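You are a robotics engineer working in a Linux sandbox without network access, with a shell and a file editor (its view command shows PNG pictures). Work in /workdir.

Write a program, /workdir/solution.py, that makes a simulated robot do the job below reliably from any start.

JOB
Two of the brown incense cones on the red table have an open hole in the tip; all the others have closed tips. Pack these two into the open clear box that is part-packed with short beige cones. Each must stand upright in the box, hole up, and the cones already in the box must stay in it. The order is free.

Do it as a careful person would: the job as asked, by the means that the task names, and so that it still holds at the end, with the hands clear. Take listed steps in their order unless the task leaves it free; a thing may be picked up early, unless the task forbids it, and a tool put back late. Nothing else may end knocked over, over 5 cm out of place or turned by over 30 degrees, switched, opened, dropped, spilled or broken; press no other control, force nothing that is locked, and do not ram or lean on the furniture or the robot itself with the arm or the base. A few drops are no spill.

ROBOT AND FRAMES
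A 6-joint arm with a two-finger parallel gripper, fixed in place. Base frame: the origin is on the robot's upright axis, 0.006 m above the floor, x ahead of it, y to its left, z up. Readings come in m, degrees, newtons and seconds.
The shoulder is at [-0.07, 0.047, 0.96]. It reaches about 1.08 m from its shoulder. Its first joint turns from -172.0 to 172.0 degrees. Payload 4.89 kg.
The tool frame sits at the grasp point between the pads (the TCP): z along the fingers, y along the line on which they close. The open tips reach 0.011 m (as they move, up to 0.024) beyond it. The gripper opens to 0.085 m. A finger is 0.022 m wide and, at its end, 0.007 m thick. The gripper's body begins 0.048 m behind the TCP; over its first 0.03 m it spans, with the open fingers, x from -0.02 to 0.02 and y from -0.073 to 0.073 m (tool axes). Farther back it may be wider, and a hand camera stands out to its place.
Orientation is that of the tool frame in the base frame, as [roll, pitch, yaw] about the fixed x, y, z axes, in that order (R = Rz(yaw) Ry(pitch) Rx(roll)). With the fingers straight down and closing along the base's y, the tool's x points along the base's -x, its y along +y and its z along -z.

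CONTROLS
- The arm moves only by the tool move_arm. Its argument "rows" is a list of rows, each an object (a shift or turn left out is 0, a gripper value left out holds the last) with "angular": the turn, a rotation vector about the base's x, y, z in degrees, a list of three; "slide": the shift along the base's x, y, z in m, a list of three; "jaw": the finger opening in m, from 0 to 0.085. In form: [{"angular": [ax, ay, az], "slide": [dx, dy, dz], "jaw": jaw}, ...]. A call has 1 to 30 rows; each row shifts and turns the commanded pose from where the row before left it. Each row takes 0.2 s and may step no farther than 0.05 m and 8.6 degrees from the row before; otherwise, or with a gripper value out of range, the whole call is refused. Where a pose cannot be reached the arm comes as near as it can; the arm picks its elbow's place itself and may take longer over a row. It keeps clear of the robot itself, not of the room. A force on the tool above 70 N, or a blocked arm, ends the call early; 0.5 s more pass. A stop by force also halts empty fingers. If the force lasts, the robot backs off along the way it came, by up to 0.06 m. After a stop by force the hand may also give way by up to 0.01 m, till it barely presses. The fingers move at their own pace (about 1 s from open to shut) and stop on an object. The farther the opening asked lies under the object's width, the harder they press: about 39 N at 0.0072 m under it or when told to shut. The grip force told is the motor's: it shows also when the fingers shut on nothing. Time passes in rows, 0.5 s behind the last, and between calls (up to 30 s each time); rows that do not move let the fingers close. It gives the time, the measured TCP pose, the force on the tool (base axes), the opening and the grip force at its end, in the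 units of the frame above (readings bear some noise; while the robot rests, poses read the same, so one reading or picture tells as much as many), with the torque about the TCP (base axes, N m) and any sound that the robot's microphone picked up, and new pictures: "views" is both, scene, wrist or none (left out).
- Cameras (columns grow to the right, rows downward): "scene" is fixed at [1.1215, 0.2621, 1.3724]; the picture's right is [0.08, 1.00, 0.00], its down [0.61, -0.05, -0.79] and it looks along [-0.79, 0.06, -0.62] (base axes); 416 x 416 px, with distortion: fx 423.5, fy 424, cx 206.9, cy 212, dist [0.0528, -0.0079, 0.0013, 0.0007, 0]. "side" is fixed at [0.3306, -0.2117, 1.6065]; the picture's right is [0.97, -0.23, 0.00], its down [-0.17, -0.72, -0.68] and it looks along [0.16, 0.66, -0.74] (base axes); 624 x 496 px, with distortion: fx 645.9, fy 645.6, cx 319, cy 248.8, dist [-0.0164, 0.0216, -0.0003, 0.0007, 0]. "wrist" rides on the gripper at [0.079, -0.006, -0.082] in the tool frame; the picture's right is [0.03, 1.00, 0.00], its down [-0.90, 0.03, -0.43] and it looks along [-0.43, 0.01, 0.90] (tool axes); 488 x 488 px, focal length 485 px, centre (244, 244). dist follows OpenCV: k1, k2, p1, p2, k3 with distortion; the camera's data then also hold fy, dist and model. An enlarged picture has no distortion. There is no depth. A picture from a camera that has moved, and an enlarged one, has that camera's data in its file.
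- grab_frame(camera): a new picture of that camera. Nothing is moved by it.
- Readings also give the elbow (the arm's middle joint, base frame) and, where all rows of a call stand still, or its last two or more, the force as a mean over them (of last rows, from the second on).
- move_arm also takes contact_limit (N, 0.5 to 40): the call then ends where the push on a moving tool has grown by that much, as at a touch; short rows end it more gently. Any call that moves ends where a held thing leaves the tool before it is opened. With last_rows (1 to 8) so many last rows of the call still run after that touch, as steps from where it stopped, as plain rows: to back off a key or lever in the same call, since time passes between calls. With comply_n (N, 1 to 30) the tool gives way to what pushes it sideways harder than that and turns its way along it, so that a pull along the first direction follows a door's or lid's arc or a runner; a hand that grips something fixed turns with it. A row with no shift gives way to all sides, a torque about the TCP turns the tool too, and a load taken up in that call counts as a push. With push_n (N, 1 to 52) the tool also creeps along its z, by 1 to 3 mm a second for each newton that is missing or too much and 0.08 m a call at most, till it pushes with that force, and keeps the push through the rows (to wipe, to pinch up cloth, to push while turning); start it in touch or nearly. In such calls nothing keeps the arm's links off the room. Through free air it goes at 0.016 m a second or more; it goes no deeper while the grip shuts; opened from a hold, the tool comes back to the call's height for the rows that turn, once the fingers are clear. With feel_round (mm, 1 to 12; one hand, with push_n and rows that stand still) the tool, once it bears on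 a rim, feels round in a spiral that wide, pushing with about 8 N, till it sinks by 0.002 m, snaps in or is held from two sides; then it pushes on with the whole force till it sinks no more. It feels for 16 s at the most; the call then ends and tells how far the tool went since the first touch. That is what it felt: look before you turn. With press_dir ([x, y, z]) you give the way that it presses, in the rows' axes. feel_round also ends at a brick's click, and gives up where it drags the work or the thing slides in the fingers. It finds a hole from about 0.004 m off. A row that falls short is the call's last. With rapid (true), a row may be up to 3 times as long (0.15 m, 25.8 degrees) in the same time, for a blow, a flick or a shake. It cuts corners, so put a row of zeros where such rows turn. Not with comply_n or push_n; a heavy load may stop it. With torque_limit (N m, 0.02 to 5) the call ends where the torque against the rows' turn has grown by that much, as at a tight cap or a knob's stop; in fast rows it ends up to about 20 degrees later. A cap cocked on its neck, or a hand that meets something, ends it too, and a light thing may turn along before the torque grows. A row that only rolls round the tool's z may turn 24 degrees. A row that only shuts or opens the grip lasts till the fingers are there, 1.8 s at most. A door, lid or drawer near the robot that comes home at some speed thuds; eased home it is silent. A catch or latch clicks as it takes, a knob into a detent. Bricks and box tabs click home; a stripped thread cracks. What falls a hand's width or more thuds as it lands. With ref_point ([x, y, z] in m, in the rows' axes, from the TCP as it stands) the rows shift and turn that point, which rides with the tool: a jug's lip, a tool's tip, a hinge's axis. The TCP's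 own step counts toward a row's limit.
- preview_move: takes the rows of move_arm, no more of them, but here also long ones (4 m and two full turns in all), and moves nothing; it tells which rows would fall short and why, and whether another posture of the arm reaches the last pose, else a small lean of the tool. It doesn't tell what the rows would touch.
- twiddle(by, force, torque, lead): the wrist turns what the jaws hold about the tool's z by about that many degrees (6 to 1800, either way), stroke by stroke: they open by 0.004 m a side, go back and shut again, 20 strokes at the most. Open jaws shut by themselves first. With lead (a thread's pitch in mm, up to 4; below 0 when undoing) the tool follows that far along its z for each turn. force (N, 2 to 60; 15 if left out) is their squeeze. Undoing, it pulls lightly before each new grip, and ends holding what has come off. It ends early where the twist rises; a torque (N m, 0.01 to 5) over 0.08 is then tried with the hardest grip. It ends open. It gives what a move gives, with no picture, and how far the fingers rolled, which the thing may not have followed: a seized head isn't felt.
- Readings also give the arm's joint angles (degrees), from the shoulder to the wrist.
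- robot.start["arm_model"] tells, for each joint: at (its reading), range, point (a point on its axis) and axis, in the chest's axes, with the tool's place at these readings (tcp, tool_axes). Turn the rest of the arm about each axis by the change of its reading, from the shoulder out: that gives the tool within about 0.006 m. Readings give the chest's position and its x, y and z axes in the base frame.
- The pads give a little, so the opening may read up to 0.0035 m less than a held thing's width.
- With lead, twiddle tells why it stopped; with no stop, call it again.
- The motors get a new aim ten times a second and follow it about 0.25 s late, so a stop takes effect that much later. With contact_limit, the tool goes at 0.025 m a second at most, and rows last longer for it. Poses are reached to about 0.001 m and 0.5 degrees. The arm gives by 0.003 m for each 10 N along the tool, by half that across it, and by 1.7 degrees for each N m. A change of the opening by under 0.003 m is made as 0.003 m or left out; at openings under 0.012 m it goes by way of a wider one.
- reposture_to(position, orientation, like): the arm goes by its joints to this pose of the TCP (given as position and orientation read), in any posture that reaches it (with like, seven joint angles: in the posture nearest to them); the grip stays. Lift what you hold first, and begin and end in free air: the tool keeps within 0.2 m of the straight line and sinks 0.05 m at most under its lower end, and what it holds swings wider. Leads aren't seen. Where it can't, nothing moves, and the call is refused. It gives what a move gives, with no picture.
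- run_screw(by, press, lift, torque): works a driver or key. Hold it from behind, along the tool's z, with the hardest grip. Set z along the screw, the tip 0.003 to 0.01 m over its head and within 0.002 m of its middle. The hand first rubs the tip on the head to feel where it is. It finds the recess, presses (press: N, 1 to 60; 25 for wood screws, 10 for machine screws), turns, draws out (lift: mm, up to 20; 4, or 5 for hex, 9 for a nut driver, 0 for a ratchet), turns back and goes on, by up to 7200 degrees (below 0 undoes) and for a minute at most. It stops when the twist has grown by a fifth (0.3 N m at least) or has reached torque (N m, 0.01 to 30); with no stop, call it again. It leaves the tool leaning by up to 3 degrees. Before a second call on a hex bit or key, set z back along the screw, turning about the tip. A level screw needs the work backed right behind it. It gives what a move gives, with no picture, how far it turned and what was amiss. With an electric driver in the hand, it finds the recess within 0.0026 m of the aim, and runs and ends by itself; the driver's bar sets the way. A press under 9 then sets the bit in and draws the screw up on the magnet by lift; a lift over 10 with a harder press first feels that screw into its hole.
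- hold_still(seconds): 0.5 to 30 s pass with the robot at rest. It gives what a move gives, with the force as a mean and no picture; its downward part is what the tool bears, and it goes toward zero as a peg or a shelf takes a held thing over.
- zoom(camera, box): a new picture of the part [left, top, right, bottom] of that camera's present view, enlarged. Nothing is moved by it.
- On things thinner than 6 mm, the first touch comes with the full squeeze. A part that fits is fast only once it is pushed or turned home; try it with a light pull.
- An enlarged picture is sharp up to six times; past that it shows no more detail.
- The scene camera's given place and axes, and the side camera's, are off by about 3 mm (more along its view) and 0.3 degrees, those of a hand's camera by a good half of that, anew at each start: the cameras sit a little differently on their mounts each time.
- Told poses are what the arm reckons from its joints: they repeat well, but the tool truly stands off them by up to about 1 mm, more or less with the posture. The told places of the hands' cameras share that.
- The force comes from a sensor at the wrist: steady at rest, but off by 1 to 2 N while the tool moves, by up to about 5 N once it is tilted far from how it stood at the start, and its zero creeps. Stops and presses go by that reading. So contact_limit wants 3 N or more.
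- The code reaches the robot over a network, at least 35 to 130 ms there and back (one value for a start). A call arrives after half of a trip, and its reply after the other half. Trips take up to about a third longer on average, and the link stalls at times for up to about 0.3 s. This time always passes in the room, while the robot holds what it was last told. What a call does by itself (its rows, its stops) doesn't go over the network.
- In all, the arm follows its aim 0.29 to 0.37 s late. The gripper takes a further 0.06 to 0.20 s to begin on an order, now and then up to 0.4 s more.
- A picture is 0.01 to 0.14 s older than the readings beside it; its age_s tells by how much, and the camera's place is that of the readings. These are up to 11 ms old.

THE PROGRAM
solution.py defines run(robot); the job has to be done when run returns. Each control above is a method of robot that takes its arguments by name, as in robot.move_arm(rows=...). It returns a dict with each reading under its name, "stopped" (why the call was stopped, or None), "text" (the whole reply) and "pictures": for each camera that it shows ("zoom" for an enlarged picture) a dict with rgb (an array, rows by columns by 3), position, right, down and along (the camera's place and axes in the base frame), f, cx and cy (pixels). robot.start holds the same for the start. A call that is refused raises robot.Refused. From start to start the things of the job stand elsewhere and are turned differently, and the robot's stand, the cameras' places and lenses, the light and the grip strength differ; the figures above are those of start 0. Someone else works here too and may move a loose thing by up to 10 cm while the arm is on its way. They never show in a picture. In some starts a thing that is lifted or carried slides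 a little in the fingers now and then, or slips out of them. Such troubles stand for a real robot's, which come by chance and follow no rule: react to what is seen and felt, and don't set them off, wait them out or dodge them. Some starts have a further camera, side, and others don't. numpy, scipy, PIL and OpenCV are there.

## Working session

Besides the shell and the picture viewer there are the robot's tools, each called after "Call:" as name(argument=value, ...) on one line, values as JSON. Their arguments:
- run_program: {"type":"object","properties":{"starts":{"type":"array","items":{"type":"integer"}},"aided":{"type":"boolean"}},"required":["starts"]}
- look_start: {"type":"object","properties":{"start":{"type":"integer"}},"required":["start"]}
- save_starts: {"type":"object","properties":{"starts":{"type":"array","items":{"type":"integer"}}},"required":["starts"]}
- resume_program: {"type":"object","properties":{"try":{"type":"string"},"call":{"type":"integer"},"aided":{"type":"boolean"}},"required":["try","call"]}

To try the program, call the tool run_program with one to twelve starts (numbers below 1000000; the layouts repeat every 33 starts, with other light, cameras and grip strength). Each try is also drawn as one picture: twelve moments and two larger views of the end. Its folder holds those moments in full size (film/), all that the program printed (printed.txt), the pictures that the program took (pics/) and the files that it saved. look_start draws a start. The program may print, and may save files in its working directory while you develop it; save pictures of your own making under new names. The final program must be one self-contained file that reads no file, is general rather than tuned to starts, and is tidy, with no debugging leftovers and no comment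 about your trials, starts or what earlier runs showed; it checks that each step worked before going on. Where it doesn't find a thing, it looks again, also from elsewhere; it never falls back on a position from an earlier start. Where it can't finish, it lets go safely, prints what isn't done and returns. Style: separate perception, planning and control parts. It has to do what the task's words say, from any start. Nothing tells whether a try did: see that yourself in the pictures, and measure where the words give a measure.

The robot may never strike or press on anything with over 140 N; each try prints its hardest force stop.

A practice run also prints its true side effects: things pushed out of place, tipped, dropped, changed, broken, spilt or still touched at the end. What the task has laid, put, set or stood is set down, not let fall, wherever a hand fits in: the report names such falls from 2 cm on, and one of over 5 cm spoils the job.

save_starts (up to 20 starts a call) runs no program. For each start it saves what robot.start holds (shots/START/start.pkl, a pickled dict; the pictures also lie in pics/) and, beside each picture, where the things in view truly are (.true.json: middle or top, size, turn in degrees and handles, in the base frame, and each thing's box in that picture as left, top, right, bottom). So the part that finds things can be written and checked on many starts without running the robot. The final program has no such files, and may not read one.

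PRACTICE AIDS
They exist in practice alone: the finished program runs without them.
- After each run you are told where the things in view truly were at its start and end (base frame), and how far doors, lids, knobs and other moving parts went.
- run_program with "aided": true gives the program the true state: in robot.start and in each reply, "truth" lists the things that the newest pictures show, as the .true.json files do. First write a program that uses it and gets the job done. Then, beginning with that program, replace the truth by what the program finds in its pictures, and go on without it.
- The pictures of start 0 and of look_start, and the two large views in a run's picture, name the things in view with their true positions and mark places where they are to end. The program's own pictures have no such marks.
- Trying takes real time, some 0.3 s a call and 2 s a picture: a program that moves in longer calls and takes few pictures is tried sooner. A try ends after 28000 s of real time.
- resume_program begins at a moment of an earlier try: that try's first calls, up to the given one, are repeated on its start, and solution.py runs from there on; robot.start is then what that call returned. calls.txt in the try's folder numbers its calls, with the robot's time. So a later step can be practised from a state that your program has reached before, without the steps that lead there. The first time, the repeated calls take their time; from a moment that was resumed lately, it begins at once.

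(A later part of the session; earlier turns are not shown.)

View /workdir/my/g.png

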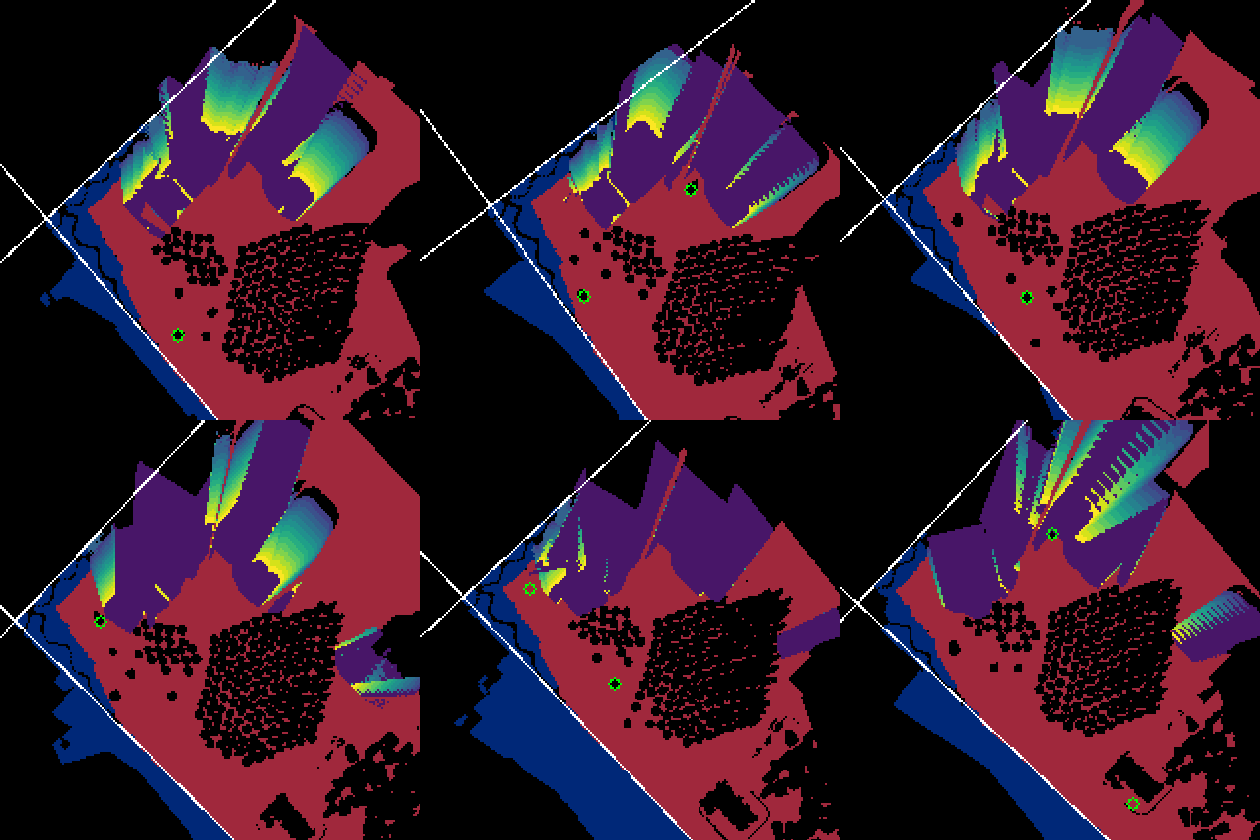

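```bash
cd /workdir && ls && cat build.sh && cat src/a_geometry.py
```

```text
aided1.py
aided2.py
build.sh
common.py
data.py
grid.py
mont.py
my
pics
runs
shots
sol.py
solution.py
src
start0
summ.py
t.py
cd /workdir; cat src/[a-z]_*.py > sol.py
"""Pack the two hollow-tipped incense cones upright into the open, part-packed box.

The file has five parts: geometry, perception (pictures to things), planning
(things to hand poses), control (poses to robot calls) and the job itself.
Lengths are in metres and angles in degrees, in the robot's base frame.
"""
from dataclasses import dataclass, replace
from itertools import product

import cv2
import numpy as np
from scipy import ndimage
from scipy.optimize import least_squares
from scipy.spatial.transform import Rotation

UP = np.array([0.0, 0.0, 1.0])

# Nominal sizes of the things; the fits refine them.
USUAL_TABLE_HEIGHT = 0.76      # only aims the first looks
CONE_LENGTH = 0.043
CONE_BASE_RADIUS = 0.0118
CONE_TIP_RADIUS = 0.0062
SIDE_SLOPE = 7.5               # rise of a standing cone's flank for each step inward
LOW_THINGS = 0.048             # no cone is taller
TALL_THINGS = 0.16             # nothing on the table is taller
PACKED_HEIGHT = 0.035          # the short beige cones
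RIM_HALF = np.array([0.0612, 0.0467])
RIM_CORNER = 0.020
RIM_HEIGHT = 0.0435
FLOOR_HALF = np.array([0.053, 0.0385])
FLOOR_CORNER = 0.012
FLOOR_THICKNESS = 0.002

# The hand.
FULL_OPENING = 0.085
PAD_HALF_WIDTH = 0.011


class Setback(Exception):
    """A step went wrong in a way that another attempt may mend."""


class Dropped(Setback):
    """The cone has left the fingers."""


class Unfinished(Exception):
    """The job cannot be completed."""


# --------------------------------------------------------------------------
# Geometry
# --------------------------------------------------------------------------

def unit(vector):
    return vector / np.linalg.norm(vector, axis=-1, keepdims=True)


def direction(angle):
    """Level unit vector(s) at a bearing."""
    a = np.radians(angle)
    return np.stack([np.cos(a), np.sin(a), np.zeros_like(a)], axis=-1)


def bearing(vector):
    return float(np.degrees(np.arctan2(vector[1], vector[0])))


def wrap(angle, about=0.0):
    return (angle - about + 180.0) % 360.0 - 180.0 + about


def turn(rotation_vector):
    return cv2.Rodrigues(np.radians(np.asarray(rotation_vector, float)))[0]


def level_distance(a, b):
    return float(np.hypot(a[0] - b[0], a[1] - b[1]))


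def at_height(point, z):
    return np.array([point[0], point[1], z])


@dataclass(frozen=True, eq=False)
class Pose:
    """A hand pose: fingers down, camera looking toward `heading`, then tipped by `lean`.

    The heading is not wrapped, so it also says which way round the wrist goes.
    """
    point: np.ndarray
    heading: float
    lean: np.ndarray           # level rotation vector

    @staticmethod
    def from_reading(reading, near_heading):
        axes = Rotation.from_euler("xyz", reading["orientation"], degrees=True).as_matrix()
        hinge = np.cross(-UP, axes[:, 2])
        sine = np.linalg.norm(hinge)
        lean = hinge / max(sine, 1e-9) * np.degrees(np.arctan2(sine, -axes[2, 2]))
        heading = bearing(-turn(-lean) @ axes[:, 0])
        return Pose(np.array(reading["position"], float), wrap(heading, near_heading), lean)

    @staticmethod
    def tilted(point, heading, tilt, ahead=0.0):
        """Tipped about the closing line (camera side up for tilt > 0), `point` lying `ahead` of the TCP."""
        pose = Pose(np.asarray(point, float), heading, tilt * direction(heading + 90.0))
        return pose.shifted(-ahead * pose.axes[:, 2])

    @property
    def axes(self):
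        return turn(self.lean) @ turn(self.heading * UP) @ np.diag([-1.0, 1.0, -1.0])

    def shifted(self, shift):
        return replace(self, point=self.point + shift)

    def toward(self, other, share):
        return Pose(self.point + share * (other.point - self.point),
                    self.heading + share * (other.heading - self.heading),
                    self.lean + share * (other.lean - self.lean))

    def to_base(self, tool_points):
        return self.point + tool_points @ self.axes.T


def tip_reach(opening):
    """How far the finger tips stand beyond the TCP."""
    return float(np.interp(opening, [0.0, 0.02, 0.04, 0.06, FULL_OPENING],
                           [0.0243, 0.0243, 0.0228, 0.0195, 0.011]))


def finger_blocks(opening):
    """The moving parts of the hand as (low, high) corners of blocks in the tool frame."""
    half, tip = opening / 2, tip_reach(opening)
    sections = [(PAD_HALF_WIDTH, half, half + 0.007, 0.0, 0.038),          # pad
                (0.007, half + 0.007, half + 0.0135, 0.0065, 0.040),       # its backing
                (0.018, half, half + 0.016, 0.036, 0.075),                 # inner link
                (0.008, half, half + 0.031, 0.041, 0.056),                 # outer link
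                (0.008, half, min(half + 0.040, 0.075), 0.056, 0.072),
                (0.008, half, min(half + 0.049, 0.075), 0.072, 0.086),
                (0.008, half, min(half + 0.056, 0.072), 0.086, 0.106)]
    blocks = []
    for width, inner, outer, near, far in sections:
        blocks.append(((-width, inner, tip - far), (width, outer, tip - near)))
        blocks.append(((-width, -outer, tip - far), (width, -inner, tip - near)))
    return blocks


class Grid:
    """A level raster; its rows run along y and its columns along x."""

    def __init__(self, low, high, cell):
        self.low, self.cell = np.array(low[:2], float), cell
        self.x, self.y = np.meshgrid(np.arange(low[0], high[0], cell), np.arange(low[1], high[1], cell))

    @staticmethod
    def around(centre, radius, cell):
        return Grid(centre[:2] - radius, centre[:2] + radius, cell)

    def points(self, z):
        return np.dstack([self.x, self.y, np.full_like(self.x, z)])

    def point(self, index, z):
        return np.array([self.x[index], self.y[index], z])

    def indices(self, points):
        cells = np.rint((points[..., :2] - self.low) / self.cell).astype(int)
        rows, columns = self.x.shape
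        return np.clip(cells[..., 1], 0, rows - 1), np.clip(cells[..., 0], 0, columns - 1)

    def depth_inside(self, mask):
        """Distance from each cell of the mask to its outline; zero outside it."""
        steps = cv2.distanceTransform(mask.astype(np.uint8), cv2.DIST_L2, cv2.DIST_MASK_PRECISE)
        return np.clip((steps - 0.5) * self.cell, 0.0, 1.0)

    def distance_to(self, mask):
        """Distance to the mask's outline, negative inside it."""
        return self.depth_inside(~mask) - self.depth_inside(mask)

    def peaks(self, score, least, apart):
        """Indices of the local maxima of a score, best first."""
        size = 2 * int(apart / self.cell) + 1
        tops = (score >= least) & (score == ndimage.maximum_filter(score, size))
        found = []
        for index in sorted(zip(*np.nonzero(tops)), key=lambda i: -score[i]):
            if all(level_distance(index, other) * self.cell > apart for other in found):
                found.append(index)
        return found


@dataclass(frozen=True, eq=False)
class Cone:
    """A cut-off cone, from the middle of its base to the middle of its tip."""
    base: np.ndarray
    tip: np.ndarray
    base_radius: float = CONE_BASE_RADIUS
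    tip_radius: float = CONE_TIP_RADIUS

    @property
    def length(self):
        return float(np.linalg.norm(self.tip - self.base))

    @property
    def axis(self):
        return unit(self.tip - self.base)

    @property
    def middle(self):
        return (self.base + self.tip) / 2

    @property
    def slant(self):
        return float(np.degrees(np.arccos(np.clip(self.axis[2], -1.0, 1.0))))

    def below_tip(self, depth):
        return self.tip - depth * self.axis

    def radius(self, depth):
        return self.tip_radius + (self.base_radius - self.tip_radius) * depth / self.length

    def carried(self, start, end):
        """The cone after the hand has taken it from one pose to another."""
        base, tip = end.to_base((np.array([self.base, self.tip]) - start.point) @ start.axes)
        return replace(self, base=base, tip=tip)

    def shifted(self, shift):
        return replace(self, base=self.base + shift, tip=self.tip + shift)

    def swollen(self, by):
        return replace(self, base_radius=self.base_radius + by, tip_radius=self.tip_radius + by)

    def rings(self):
        """Points round the base, then as many round the tip."""
        axis = self.axis
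        skew = np.array([0.48, 0.36, -0.8])       # along neither a standing nor a lying cone
        first = unit(skew - (skew @ axis) * axis)
        outward = direction(np.arange(0.0, 360.0, 15.0))[:, :2] @ np.array([first, np.cross(axis, first)])
        return np.vstack([self.base + self.base_radius * outward, self.tip + self.tip_radius * outward])


@dataclass(frozen=True, eq=False)
class Box:
    """The open box, by the middle of its rim."""
    centre: np.ndarray
    yaw: float
    scale: float = 1.0

    @property
    def table_height(self):
        return float(self.centre[2] - self.scale * RIM_HEIGHT)

    @property
    def floor_height(self):
        return self.table_height + FLOOR_THICKNESS

    def rim(self, count=96):
        """Points round the rim, and the outward directions there."""
        normals = direction(np.linspace(0.0, 90.0, 16) + 90.0 * np.arange(4)[:, None])
        corners = np.array([[1, 1, 0], [-1, 1, 0], [-1, -1, 0], [1, -1, 0]]) * np.append(RIM_HALF - RIM_CORNER, 0)
        loop = np.concatenate([corners[:, None] + RIM_CORNER * normals, normals], axis=2).reshape(-1, 6)
        loop = np.vstack([loop, loop[0]])
        along = np.append(0.0, np.cumsum(np.linalg.norm(np.diff(loop[:, :3], axis=0), axis=1)))
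        stations = np.linspace(0.0, along[-1], count, endpoint=False)
        even = np.column_stack([np.interp(stations, along, column) for column in loop.T])
        axes = turn(self.yaw * UP)
        return self.centre + self.scale * even[:, :3] @ axes.T, even[:, 3:] @ axes.T

    def beyond_floor(self, points):
        """Level distance from the floor's outline, negative inside it."""
        local = ((points - self.centre) @ turn(self.yaw * UP))[..., :2]
        over = np.abs(local) - self.scale * FLOOR_HALF + FLOOR_CORNER
        return np.linalg.norm(np.maximum(over, 0.0), axis=-1) + np.minimum(over.max(axis=-1), 0.0) - FLOOR_CORNER
```

```bash
cd /workdir && cat src/b_perception.py | head -420
```

```text
# --------------------------------------------------------------------------
# Perception
# --------------------------------------------------------------------------

UNSEEN, CLOTH, NAVY, TAN, GREY, PALE = range(6)


def log_chroma(rgb):
    """Redness and yellowness of each pixel, nearly free of shading."""
    logs = np.log(rgb + 6.0)
    return logs[..., 0] - logs[..., 1], logs[..., 1] - logs[..., 2]


def disc(diameter):
    size = 2 * int(diameter / 2) + 1
    return cv2.getStructuringElement(cv2.MORPH_ELLIPSE, (size, size))


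def sample(image, pixels, outside=0.0):
    """Image values at (column, row) places; class pictures are not interpolated."""
    mode = cv2.INTER_NEAREST if image.dtype == np.uint8 else cv2.INTER_LINEAR
    places = np.clip(pixels, -9, 9999).astype(np.float32).reshape(len(pixels), -1, 2)
    values = cv2.remap(image, places, None, mode, borderValue=outside)
    return values.reshape(pixels.shape[:-1] + image.shape[2:])


class Calibration:
    """What is learnt about a camera in a run: its colour cast and its error on the mount."""

    def __init__(self):
        self.white = np.array([-0.04, -0.03])
        self.mount = np.zeros(6)       # shift and turn, in the tool frame

    def balance(self, pictures):
        """Takes the colour cast from the cones, which make up most of what is yellowish."""
        rgb = np.concatenate([picture[::3, ::3].reshape(-1, 3) for picture in pictures])
        red, yellow = log_chroma(rgb[(rgb.max(axis=1) > 50) & (rgb.max(axis=1) < 245)])
        for _ in range(3):
            cones = (yellow - self.white[1] > 0.14) & (np.abs(red - self.white[0] - 0.16) < 0.15)
            if cones.sum() > 1000:
                self.white = np.array([np.median(red[cones]) - 0.145, np.percentile(yellow[cones], 25) - 0.205])


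class View:
    """A picture with its camera and, for the hand's camera, the hand's pose, opening and load."""

    def __init__(self, picture, calibration, pose=None, opening=None, load=None):
        self.rgb = cv2.GaussianBlur(np.asarray(picture["rgb"], np.float32), (0, 0), 0.7)
        self.told_origin = np.array(picture["position"], float)
        self.told_axes = np.array([picture["right"], picture["down"], picture["along"]], float)
        self.focal = np.array([picture["f"], picture.get("fy", picture["f"])], float)
        self.centre = np.array([picture["cx"], picture["cy"]], float)
        self.distortion = np.array(picture.get("dist", [0.0, 0.0]), float)[:2]
        self.calibration, self.pose = calibration, pose
        self.tool_axes = pose.axes if pose else np.eye(3)
        self.open_sight = self._sight_past_hand(opening, load)
        self._classes = (None, None)

    @property
    def origin(self):
        return self.told_origin + self.tool_axes @ self.calibration.mount[:3]

    @property
    def axes(self):
        return self.told_axes @ turn(self.tool_axes @ self.calibration.mount[3:]).T

    def project(self, points):
        local = (points - self.origin) @ self.axes.T
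        flat = local[..., :2] / np.maximum(local[..., 2:], 1e-3)
        if self.distortion.any():
            square = np.minimum((flat ** 2).sum(axis=-1, keepdims=True), 1.0)
            flat = flat * (1 + self.distortion[0] * square + self.distortion[1] * square ** 2)
        return flat * self.focal + self.centre

    def on_plane(self, pixels, z):
        """Where the rays of these pixels meet a level plane."""
        flat = (np.asarray(pixels, float) - self.centre) / self.focal
        flat = flat / (1 + self.distortion[0] * (flat ** 2).sum(axis=-1, keepdims=True))
        rays = flat @ self.axes[:2] + self.axes[2]
        return self.origin + rays * (z - self.origin[2]) / np.minimum(rays[..., 2:], -1e-3)

    def pixels_per_metre(self, z):
        return self.focal[0] / (self.origin[2] - z)

    def chroma(self):
        red, yellow = log_chroma(self.rgb)
        white = self.calibration.white.astype(np.float32)
        return red - white[0], yellow - white[1]

    @property
    def classes(self):
        """Each pixel's material: red cloth, navy border or floor, tan cone, or something grey or pale."""
        white = tuple(self.calibration.white)
        if self._classes[0] != white:
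            red, yellow = self.chroma()
            light = self.rgb.mean(axis=2)
            plain_cloth = light[red > 0.45]
            cloth_light = np.median(plain_cloth) if plain_cloth.size > 500 else np.median(light)
            classes = np.where(light < 1.1 * cloth_light, GREY, PALE).astype(np.uint8)
            bluish = cv2.GaussianBlur(np.minimum(red, 0) + yellow, (0, 0), 1.5) < -0.05
            classes[bluish & (light < 0.95 * cloth_light)] = NAVY
            classes[red > 0.22] = CLOTH
            classes[(yellow > 0.13) & (red < 0.5)] = TAN
            classes[~self.open_sight] = UNSEEN
            self._classes = (white, classes)
        return self._classes[1]

    def classes_at(self, points):
        return sample(self.classes, self.project(points))

    def footprint(self, z, cell, widest=42.0):
        """A raster over the part of a level plane that is seen steeply enough."""
        rows, columns = self.rgb.shape[:2]
        corners = self.on_plane([[0, 0], [columns, 0], [0, rows], [columns, rows]], z)[:, :2]
        reach = (self.origin[2] - z) * np.tan(np.radians(widest))
        corners = np.clip(corners, self.origin[:2] - reach, self.origin[:2] + reach)
        return Grid(corners.min(axis=0) - 0.01, corners.max(axis=0) + 0.01, cell)

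    def _sight_past_hand(self, opening, load):
        hidden = np.zeros(self.rgb.shape[:2], np.uint8)
        solids = [load.swollen(0.005).rings()] if load else []
        for low, high in finger_blocks(opening) if self.pose else []:
            corners = np.array(list(product(*zip(np.array(low) - 0.0025, np.array(high) + 0.0025))))
            solids.append(self.pose.to_base(corners))
        for solid in solids:
            pixels = np.clip(self.project(solid), -20000, 20000)
            cv2.fillConvexPoly(hidden, cv2.convexHull(pixels.astype(np.int32)), 1)
        return hidden == 0


def find_holes(view, z, grid=None, least=0.25):
    """Dark spots ringed all round by a cone's colour, at tip height: (place, contrast), best first."""
    grid = grid or view.footprint(z, 0.0007)
    pixels = view.project(grid.points(z))
    light = sample(np.log(view.rgb[..., :2].mean(axis=2) + 8.0), pixels)
    classes = sample(view.classes, pixels)
    red, yellow = (cv2.GaussianBlur(sample(part, pixels), (0, 0), 0.001 / grid.cell) for part in view.chroma())
    tan_light = np.where(classes == TAN, light, np.float32(0))
    half = int(0.007 / grid.cell) + 1
    ring = []
    for spoke in direction(np.arange(0.0, 360.0, 22.5))[:, :2] / grid.cell:
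        stroke = np.zeros((2 * half + 1, 2 * half + 1), np.uint8)
        ends = [tuple(int(round(v)) for v in half + spoke * radius) for radius in (0.003, 0.0065)]
        ring.append(cv2.dilate(tan_light, cv2.line(stroke, *ends, 1)))
    contrast = np.partition(ring, 1, axis=0)[1] - cv2.GaussianBlur(light, (0, 0), 0.001 / grid.cell)
    contrast[(classes == UNSEEN) | (red - yellow > 0.3)] = 0.0      # cloth seen between cones
    return [(grid.point(index, z), float(contrast[index])) for index in grid.peaks(contrast, least, 0.008)]


def cone_outline(view, cone, count=48):
    """Even stations round a cone's silhouette: their weights on `cone.rings()`, and outward normals."""
    pixels = view.project(cone.rings())
    corners = cv2.convexHull(pixels.astype(np.float32), returnPoints=False)[:, 0]
    following = np.roll(corners, -1)
    sides = pixels[following] - pixels[corners]
    lengths = np.linalg.norm(sides, axis=1)
    ends = np.cumsum(lengths)
    stations = (np.arange(count) + 0.5) * ends[-1] / count
    side = np.searchsorted(ends, stations)
    rest = (ends[side] - stations) / lengths[side]
    weights = np.zeros((count, len(pixels)))
    weights[np.arange(count), corners[side]] = rest
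    weights[np.arange(count), following[side]] = 1.0 - rest
    normals = unit(sides[side, ::-1] * [1.0, -1.0])
    outward = np.sign(((weights @ pixels - pixels.mean(axis=0)) * normals).sum(axis=1))
    return weights, normals * outward[:, None]


def cone_likeness(view, cone):
    """From 0 to 1: how well a silhouette is filled with a cone's colour and stands out round about."""
    shares = []
    for shape in (cone.swollen(-0.002), cone.swollen(0.005)):
        classes = view.classes_at(cone_outline(view, shape)[0] @ shape.rings())
        shares.append(np.sum(classes == TAN) / max(np.sum(classes != UNSEEN), 12))
    return float(shares[0] * (1.0 - shares[1]))


def find_hollow_cones(view, table_height, grid=None):
    """Standing cones with a hole in the tip, as one picture tells them: (cone, merit), best first."""
    found = []
    for tip, contrast in find_holes(view, table_height + CONE_LENGTH, grid, least=0.35):
        cone = Cone(at_height(tip, table_height), tip)
        found.append((cone, min(contrast, 1.3) * cone_likeness(view, cone)))
    return sorted((item for item in found if item[1] > 0.22), key=lambda item: -item[1])


def trace_cone(view, cone, reach):
    """Finds the edge of the cone's colour across each station of its outline."""
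    weights, normals = cone_outline(view, cone)
    scale = view.focal[0] / ((cone.middle - view.origin) @ view.axes[2])
    pitch, window = 0.0002, 8
    steps = int(reach / pitch) + window
    offsets = (np.arange(-steps, steps) + 0.5) * pitch * scale
    stations = view.project(weights @ cone.rings())
    strips = stations[:, None] + offsets[:, None] * normals[:, None]
    tan = sample((view.classes == TAN).astype(np.float32), strips)
    other = sample((~np.isin(view.classes, (TAN, UNSEEN))).astype(np.float32), strips)
    inside, outside = (np.lib.stride_tricks.sliding_window_view(part, window, axis=1).mean(axis=2)
                       for part in (tan, other))
    strength = inside[:, :-window] + outside[:, window:]
    shifts = offsets[window - 1:-window] + 0.5 * pitch * scale
    best = np.argmax(strength - 0.02 * np.abs(shifts) / (reach * scale), axis=1)
    clear = strength.max(axis=1) > 1.6
    edges = stations + shifts[best, None] * normals
    return weights[clear], edges[clear], normals[clear] / scale


def fit_cone(views, cone, expectation, holes=(), reaches=(0.005, 0.003, 0.002)):
    """Fits a cone to its silhouettes and to sightings (view, pixel) of its hole.

    `expectation` gives a cone's departures from what is known, in standard deviations.
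    Returns the cone and the share of its outline that the pictures bear out.
    """
    def shaped(millimetres):
        values = millimetres / 1000.0
        return Cone(values[:3], values[3:6], values[6], values[7])

    def misses(trial, traces):
        rings = trial.rings()
        return np.concatenate([((view.project(weights @ rings) - edges) * normals).sum(axis=1)
                               for view, (weights, edges, normals) in zip(views, traces)])

    def residuals(millimetres, traces):
        trial = shaped(millimetres)
        off_hole = [(view.project(trial.tip) - pixel) / view.pixels_per_metre(trial.tip[2]) / 0.001
                    for view, pixel in holes]
        return np.concatenate([np.tanh(misses(trial, traces) / 0.002) * 2.0, expectation(trial), *off_hole])

    for reach in reaches:
        traces = [trace_cone(view, cone, reach) for view in views]
        start = 1000.0 * np.r_[cone.base, cone.tip, cone.base_radius, cone.tip_radius]
        change = least_squares(lambda step: residuals(start + step, traces), np.zeros(8), max_nfev=25).x
        cone = shaped(start + change)
    return cone, float(np.sum(np.abs(misses(cone, traces)) < 0.0012) / (48 * len(views)))


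def usual_shape(cone):
    return np.array([(cone.base_radius - CONE_BASE_RADIUS) / 0.0007, (cone.tip_radius - CONE_TIP_RADIUS) / 0.0007,
                     (cone.length - CONE_LENGTH) / 0.005])


def same_shape(cone, known):
    return np.array([cone.base_radius - known.base_radius, cone.tip_radius - known.tip_radius,
                     cone.length - known.length]) / 0.0003


def sight_hole(view, cone, within):
    """The pixel of the hole near a cone's tip, or None."""
    for place, _ in find_holes(view, cone.tip[2], Grid.around(cone.tip, within + 0.01, 0.0005), least=0.3):
        if level_distance(place, cone.tip) < within:
            return view.project(place)
    return None


def measure_standing_cone(views, guess):
    """The cone, if several views agree on a hole at the tip of a standing cone there; else None."""
    def standing(cone):
        return np.r_[usual_shape(cone), (cone.tip - cone.base)[:2] / 0.0015, (cone.base[2] - guess.base[2]) / 0.001]

    sightings = [(view, sight_hole(view, guess, 0.006)) for view in views]
    holes = [(view, pixel) for view, pixel in sightings if pixel is not None]
    if len(holes) < max(2, len(views) - 1):
        return None
    cone, _ = fit_cone(views, guess, standing, holes)
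    off_hole = np.median([np.linalg.norm(view.project(cone.tip) - pixel) / view.pixels_per_metre(cone.tip[2])
                          for view, pixel in holes])
    return cone if off_hole < 0.0025 and abs(cone.length - CONE_LENGTH) < 0.009 and cone.slant < 15.0 else None


def confirm_cone(view, known):
    """The known cone, shifted to where a close view shows it; None if it is not there."""
    def unmoved(cone):
        shift = cone.middle - known.middle
        return np.r_[same_shape(cone, known), shift / [0.002, 0.002, 0.0002], (cone.axis - known.axis) / 0.01]

    cone, support = fit_cone([view], known, unmoved, reaches=(0.004, 0.002))
    core = cone.swollen(-0.003)
    classes = view.classes_at(cone_outline(view, core)[0] @ core.rings())
    filled = np.sum(classes == TAN) > 0.7 * np.sum(classes != UNSEEN)
    return (cone if support > 0.3 else known) if filled and support > 0.1 else None


def measure_held_cone(view, known, pinch):
    """The held cone, which may have slid or swung about the point where the pads pinch it."""
    depth = (known.tip - pinch) @ known.axis

    def pinched(cone):
        slide = (cone.below_tip(depth) - known.below_tip(depth)) @ view.tool_axes
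        return np.r_[same_shape(cone, known), slide / [0.001, 0.0005, 0.001], (cone.axis - known.axis) / 0.06]

    cone, support = fit_cone([view], known, pinched, reaches=(0.007, 0.004, 0.002))
    return cone if support > 0.15 else known


def tan_footprint(views, grid, z):
    """Where something tan may stand: seen as such, and in no view as open ground."""
    classes = np.array([view.classes_at(grid.points(z)) for view in views])
    covered = (classes == TAN).any(axis=0) & ~np.isin(classes, (CLOTH, NAVY, GREY)).any(axis=0)
    return cv2.morphologyEx(covered.astype(np.uint8), cv2.MORPH_OPEN, disc(0.005 / grid.cell)) > 0


def lying_cone(middle, toward_tip, table_height):
    half = CONE_LENGTH / 2 * direction(toward_tip)
    return Cone(at_height(middle - half, table_height + CONE_BASE_RADIUS),
                at_height(middle + half, table_height + CONE_TIP_RADIUS))


def find_lying_cones(view, room):
    """Cone shapes that lie where the table was bare before: (cone, merit), best first."""
    z = room.height + 0.009
    grid = view.footprint(z, 0.0015, widest=35.0)
    points = grid.points(z)
    tan = ((view.classes_at(points) == TAN) & room.on_table(points)).astype(np.float32)
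    newly_tan = tan * room.once_bare[room.grid.indices(points)]
    pattern = Grid.around(np.zeros(2), 24.01 * grid.cell, grid.cell)
    angles, scores = np.arange(0.0, 360.0, 10.0), []
    for angle in angles:
        along, across, _ = np.moveaxis(pattern.points(0.0) @ turn(angle * UP), 2, 0)
        radius = np.interp(along, [-CONE_LENGTH / 2, CONE_LENGTH / 2], [CONE_BASE_RADIUS, CONE_TIP_RADIUS])
        beyond = np.maximum(np.abs(along) - CONE_LENGTH / 2, np.abs(across) - radius)
        inside, ring = (np.float32(part / part.sum()) for part in (beyond < 0, (beyond > 0.001) & (beyond < 0.005)))
        newness = np.minimum(cv2.filter2D(newly_tan, -1, inside) / 0.45, 1.0)
        scores.append((cv2.filter2D(tan, -1, inside) - 0.6 * cv2.filter2D(tan, -1, ring)) * newness)
    score, best_angle = np.max(scores, axis=0), angles[np.argmax(scores, axis=0)]
    return [(lying_cone(grid.point(index, z), best_angle[index], room.height), float(score[index]))
            for index in grid.peaks(score, 0.55, 0.015)]


def measure_lying_cone(views, guess, table_height):
    """The lying cone, tried both ways round, if it has a hollow cone's blunt shape; else None."""
    def lying(cone):
        lift = np.array([cone.base[2] - cone.base_radius, cone.tip[2] - cone.tip_radius]) - table_height
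        return np.r_[usual_shape(cone), lift / [0.002, 0.004]]

    turned = lying_cone(guess.middle, bearing(-guess.axis), table_height)
    cone, support = max((fit_cone(views, start, lying, reaches=(0.006, 0.005, 0.003, 0.002))
                         for start in (guess, turned)), key=lambda fit: fit[1] - 0.02 * np.abs(usual_shape(fit[0])).sum())
    blunt = cone.tip_radius > 0.75 * CONE_TIP_RADIUS and cone.base_radius > 0.88 * CONE_BASE_RADIUS
    return cone if support > 0.3 and blunt and abs(cone.length - CONE_LENGTH) < 0.008 else None


def rim_lines(view, z):
    """How much each pixel stands out as part of a thin, whitish line."""
    blue = np.log(view.rgb[..., 1:].min(axis=2) + 8.0)
    lines = cv2.morphologyEx(blue, cv2.MORPH_TOPHAT, disc(0.007 * view.pixels_per_metre(z)))
    return np.where(np.isin(view.classes, (UNSEEN, TAN)), np.float32(0), lines)


def find_boxes(view, z):
    """Rims that hold both cones and a clear sight of the cloth: (box, merit), best first."""
    grid = view.footprint(z, 0.0015, widest=50.0)
    points = grid.points(z)
    lines = np.clip(sample(rim_lines(view, z), view.project(points)) / 0.15 - 0.8, 0.0, 1.0)
    lines = cv2.GaussianBlur(cv2.dilate(lines, disc(3)), (0, 0), 0.7)
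    half = int(0.08 / grid.cell)
    yaws = np.arange(-90.0, 90.0, 3.0)
    scores = []
    for yaw in yaws:
        outline = np.zeros((2 * half + 1, 2 * half + 1), np.float32)
        cells = np.rint(Box(np.zeros(3), yaw).rim()[0] / grid.cell).astype(int) + half
        outline[cells[:, 1], cells[:, 0]] = 1.0
        scores.append(cv2.filter2D(lines, -1, outline / outline.sum(), borderType=cv2.BORDER_CONSTANT))
    score, best_yaw = np.max(scores, axis=0), yaws[np.argmax(scores, axis=0)]
    found = []
    for index in grid.peaks(score, 0.55, 0.03):
        box = Box(grid.point(index, z), float(best_yaw[index]))
        inside = view.classes_at(points[box.beyond_floor(points) < 0.004])
        cones, cloth = np.mean(inside == TAN), np.mean(inside == CLOTH)
        if cones > 0.12 and cloth > 0.12:
            found.append((box, float(score[index] + min(cloth, 0.3))))
    return sorted(found, key=lambda item: -item[1])


def trace_rim(view, lines, box, reach):
    """Finds the middle of the bright line across each station of the rim."""
    points, outward = box.rim()
    offsets = np.arange(-reach, reach + 1e-6, 0.0002)
    strips = view.project(points[:, None] + offsets[:, None] * outward[:, None])
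    profiles = sample(lines, strips)
    crest = offsets[np.argmax(ndimage.gaussian_filter1d(profiles, 5.0, axis=1), axis=1)]
    near = np.abs(offsets - crest[:, None]) < 0.0035
    height = (profiles * near).max(axis=1, keepdims=True)
    weights = np.clip(profiles - 0.4 * height, 0.0, 0.3 * height) * near + 1e-9
    middles = (weights[..., None] * strips).sum(axis=1) / weights.sum(axis=1, keepdims=True)
    clear = (height[:, 0] > 0.15) & ~(near & np.isin(sample(view.classes, strips), (UNSEEN, TAN))).any(axis=1)
    tangents = view.project(points + 0.001 * np.cross(UP, outward)) - view.project(points)
    depths = (points - view.origin) @ view.axes[2]
    normals = unit(tangents[:, ::-1] * [1.0, -1.0]) * depths[:, None] / view.focal[0]
    return clear, middles[clear], normals[clear]


def fit_box(views, box, calibrate=False):
    """Fits the box's place and turn to its rim; returns it with the share of the rim borne out in each view.

    With `calibrate`, views from several sides also settle its height and size and the camera's mount.
    """
    calibration = views[0].calibration
    lines = [rim_lines(view, box.centre[2]) for view in views]
    spreads = np.array([0.001] * 2 + [1.0, 0.001, 0.01] + [0.0025] * 3 + [0.2] * 3)

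    def adopt(change, start, mount):
        step = np.pad(change, (0, len(spreads) - len(change))) * spreads
        calibration.mount = mount + step[5:]
        return Box(start.centre + step[[0, 1, 3]], start.yaw + step[2], start.scale + step[4])

    def misses(trial, traces):
        points = trial.rim()[0]
        return [((view.project(points[clear]) - middles) * normals).sum(axis=1)
                for view, (clear, middles, normals) in zip(views, traces)]

    def residuals(change, start, mount, traces):
        off_rim = np.concatenate(misses(adopt(change, start, mount), traces))
        return np.r_[np.arcsinh(off_rim / 0.0007) * 0.7, calibration.mount / spreads[5:], 0.02 * change]

    for reach in (0.012, 0.008, 0.005, 0.005):
        traces = [trace_rim(view, line, box, reach) for view, line in zip(views, lines)]
        before = (box, calibration.mount)
        change = least_squares(residuals, np.zeros(11 if calibrate else 3), args=(*before, traces), max_nfev=20).x
        box = adopt(change, *before)
    return box, np.array([np.sum(np.abs(part) < 0.001) / 96 for part in misses(box, traces)])
```

```bash
cd /workdir && cat src/b_perception.py | tail -n +421
```

```text
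class Room:
    """What all the pictures so far tell about the table: its cloth, its edges and the tall things on it."""

    LAYERS = np.arange(0.02, TALL_THINGS, 0.01)

    def __init__(self, fixed_views):
        self.fixed_views, self.views = fixed_views, []
        self.rebuild(USUAL_TABLE_HEIGHT)

    def rebuild(self, table_height):
        self.height = table_height
        wide = Grid.around(np.zeros(2), 1.2, 0.01)
        cloth = wide.points(table_height)[self._largest(self._fixed_classes(wide, CLOTH))]
        if len(cloth) < 50:
            raise Unfinished("no red table is in sight")
        self.grid = Grid(np.maximum(cloth.min(axis=0) - 0.3, -1.2), np.minimum(cloth.max(axis=0) + 0.3, 1.2), 0.004)
        self.cells = self.grid.points(table_height)
        self.cloth_from_afar = self._fixed_classes(self.grid, CLOTH)
        self.watched = self._fixed_classes(self.grid, CLOTH, NAVY, TAN, GREY, PALE)
        self.seen, self.well_seen, self.cloth, self.navy, self.clear = (np.zeros_like(self.watched) for _ in range(5))
        self.carved, self.suspect = (np.zeros((len(self.LAYERS),) + self.seen.shape, bool) for _ in range(2))
        for view in self.views:
            self._enter(view)
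        self._find_edges()

    def add(self, view):
        self.views.append(view)
        self._enter(view)
        self._find_edges()

    @property
    def once_bare(self):
        return self.cloth | self.navy

    def behind_front(self, points):
        return points @ direction(self.facing) - self.front

    def within_ends(self, points):
        """Distance inward from the table's ends as far as seen; a wall may stand at either."""
        across = points @ direction(self.facing + 90.0)
        return np.minimum(self.ends[1] - across, across - self.ends[0])

    def on_table(self, points):
        return (self.behind_front(points) > -0.005) & (self.within_ends(points) > 0.0)

    def tall_things(self):
        """Height above the table of the stacks and tins: what looks like them and no view sees through."""
        solid = np.zeros_like(self.carved)
        for layer in range(len(self.LAYERS)):
            solid[layer] = ~self.carved[layer] & (self.suspect[layer] | solid[max(layer - 1, 0)])
        footed = solid[2] & (self.behind_front(self.cells) > 0.02) & self.on_table(self.cells)
        footed = cv2.morphologyEx(footed.astype(np.uint8), cv2.MORPH_OPEN, disc(0.024 / self.grid.cell)) > 0
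        solid &= self.grid.distance_to(footed) < 0.035
        return (solid * (self.LAYERS + 0.01)[:, None, None]).max(axis=0)

    def _fixed_classes(self, grid, *wanted):
        return np.any([np.isin(view.classes_at(grid.points(self.height)), wanted) for view in self.fixed_views], axis=0)

    @staticmethod
    def _largest(mask):
        """The mask's largest patch, without specks and bridging narrow gaps."""
        mask = ndimage.binary_opening(mask)
        labels, _ = ndimage.label(ndimage.binary_dilation(mask, iterations=4))
        return mask & (labels == np.argmax(np.bincount(labels[mask], minlength=1)))

    def _enter(self, view):
        outline = view.footprint(self.height, 0.02, widest=55.0).points(0.0).reshape(-1, 3)
        rows, columns = self.grid.indices(np.vstack([outline, view.origin]))
        window = np.s_[rows.min():rows.max() + 1, columns.min():columns.max() + 1]
        cells = self.cells[window]
        ground = view.classes_at(cells)
        steep = unit(view.origin - cells)[..., 2] > np.cos(np.radians(33.0))
        self.seen[window] |= ground != UNSEEN
        self.cloth[window] |= ground == CLOTH
        self.navy[window] |= ndimage.binary_opening(ground == NAVY)
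        whole = (ground != UNSEEN) & (view.classes_at(cells + CONE_LENGTH * UP) != UNSEEN)
        self.well_seen[window] |= steep & ndimage.binary_erosion(whole, iterations=3)
        self.clear[window] = np.where(steep & (ground != UNSEEN), ground == CLOTH, self.clear[window])

        scale = view.pixels_per_metre(self.height)
        bulky = np.isin(view.classes, (GREY, PALE)).astype(np.uint8)
        bulky = cv2.morphologyEx(bulky, cv2.MORPH_CLOSE, disc(0.003 * scale))
        bulky = cv2.morphologyEx(bulky | (view.classes == UNSEEN), cv2.MORPH_OPEN, disc(0.012 * scale)) > 0
        coarse = np.select([view.classes == UNSEEN, bulky, view.classes == TAN], [UNSEEN, PALE, TAN], CLOTH)
        for layer, rise in enumerate(self.LAYERS):
            met = sample(coarse.astype(np.uint8), view.project(cells + rise * UP))
            self.suspect[layer][window] |= met == PALE
            self.carved[layer][window] |= (met == CLOTH) | ((met == TAN) & (rise > LOW_THINGS))

    def _find_edges(self):
        cloth = self._largest(self.cloth | (self.cloth_from_afar & ~self.seen))
        points = self.cells[cloth]
        distances = np.hypot(points[:, 0], points[:, 1])
        near = points[distances < distances.min() + 0.2]
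        self.hub = near.mean(axis=0)
        facings = bearing(points[np.argmin(distances)]) + np.arange(-30.0, 30.0, 0.5)
        fronts = np.percentile(near @ direction(facings).T, 0.5, axis=0)
        best = np.argmin(direction(facings) @ self.hub - fronts)
        self.facing, self.front = float(facings[best]), float(fronts[best])
        border = self.navy & (self.grid.distance_to(cloth) < 0.07) & (self.behind_front(self.cells) > 0.02)
        across = np.sort(self.cells[cloth | border] @ direction(self.facing + 90.0))
        self.ends = across[10], across[-11]
```

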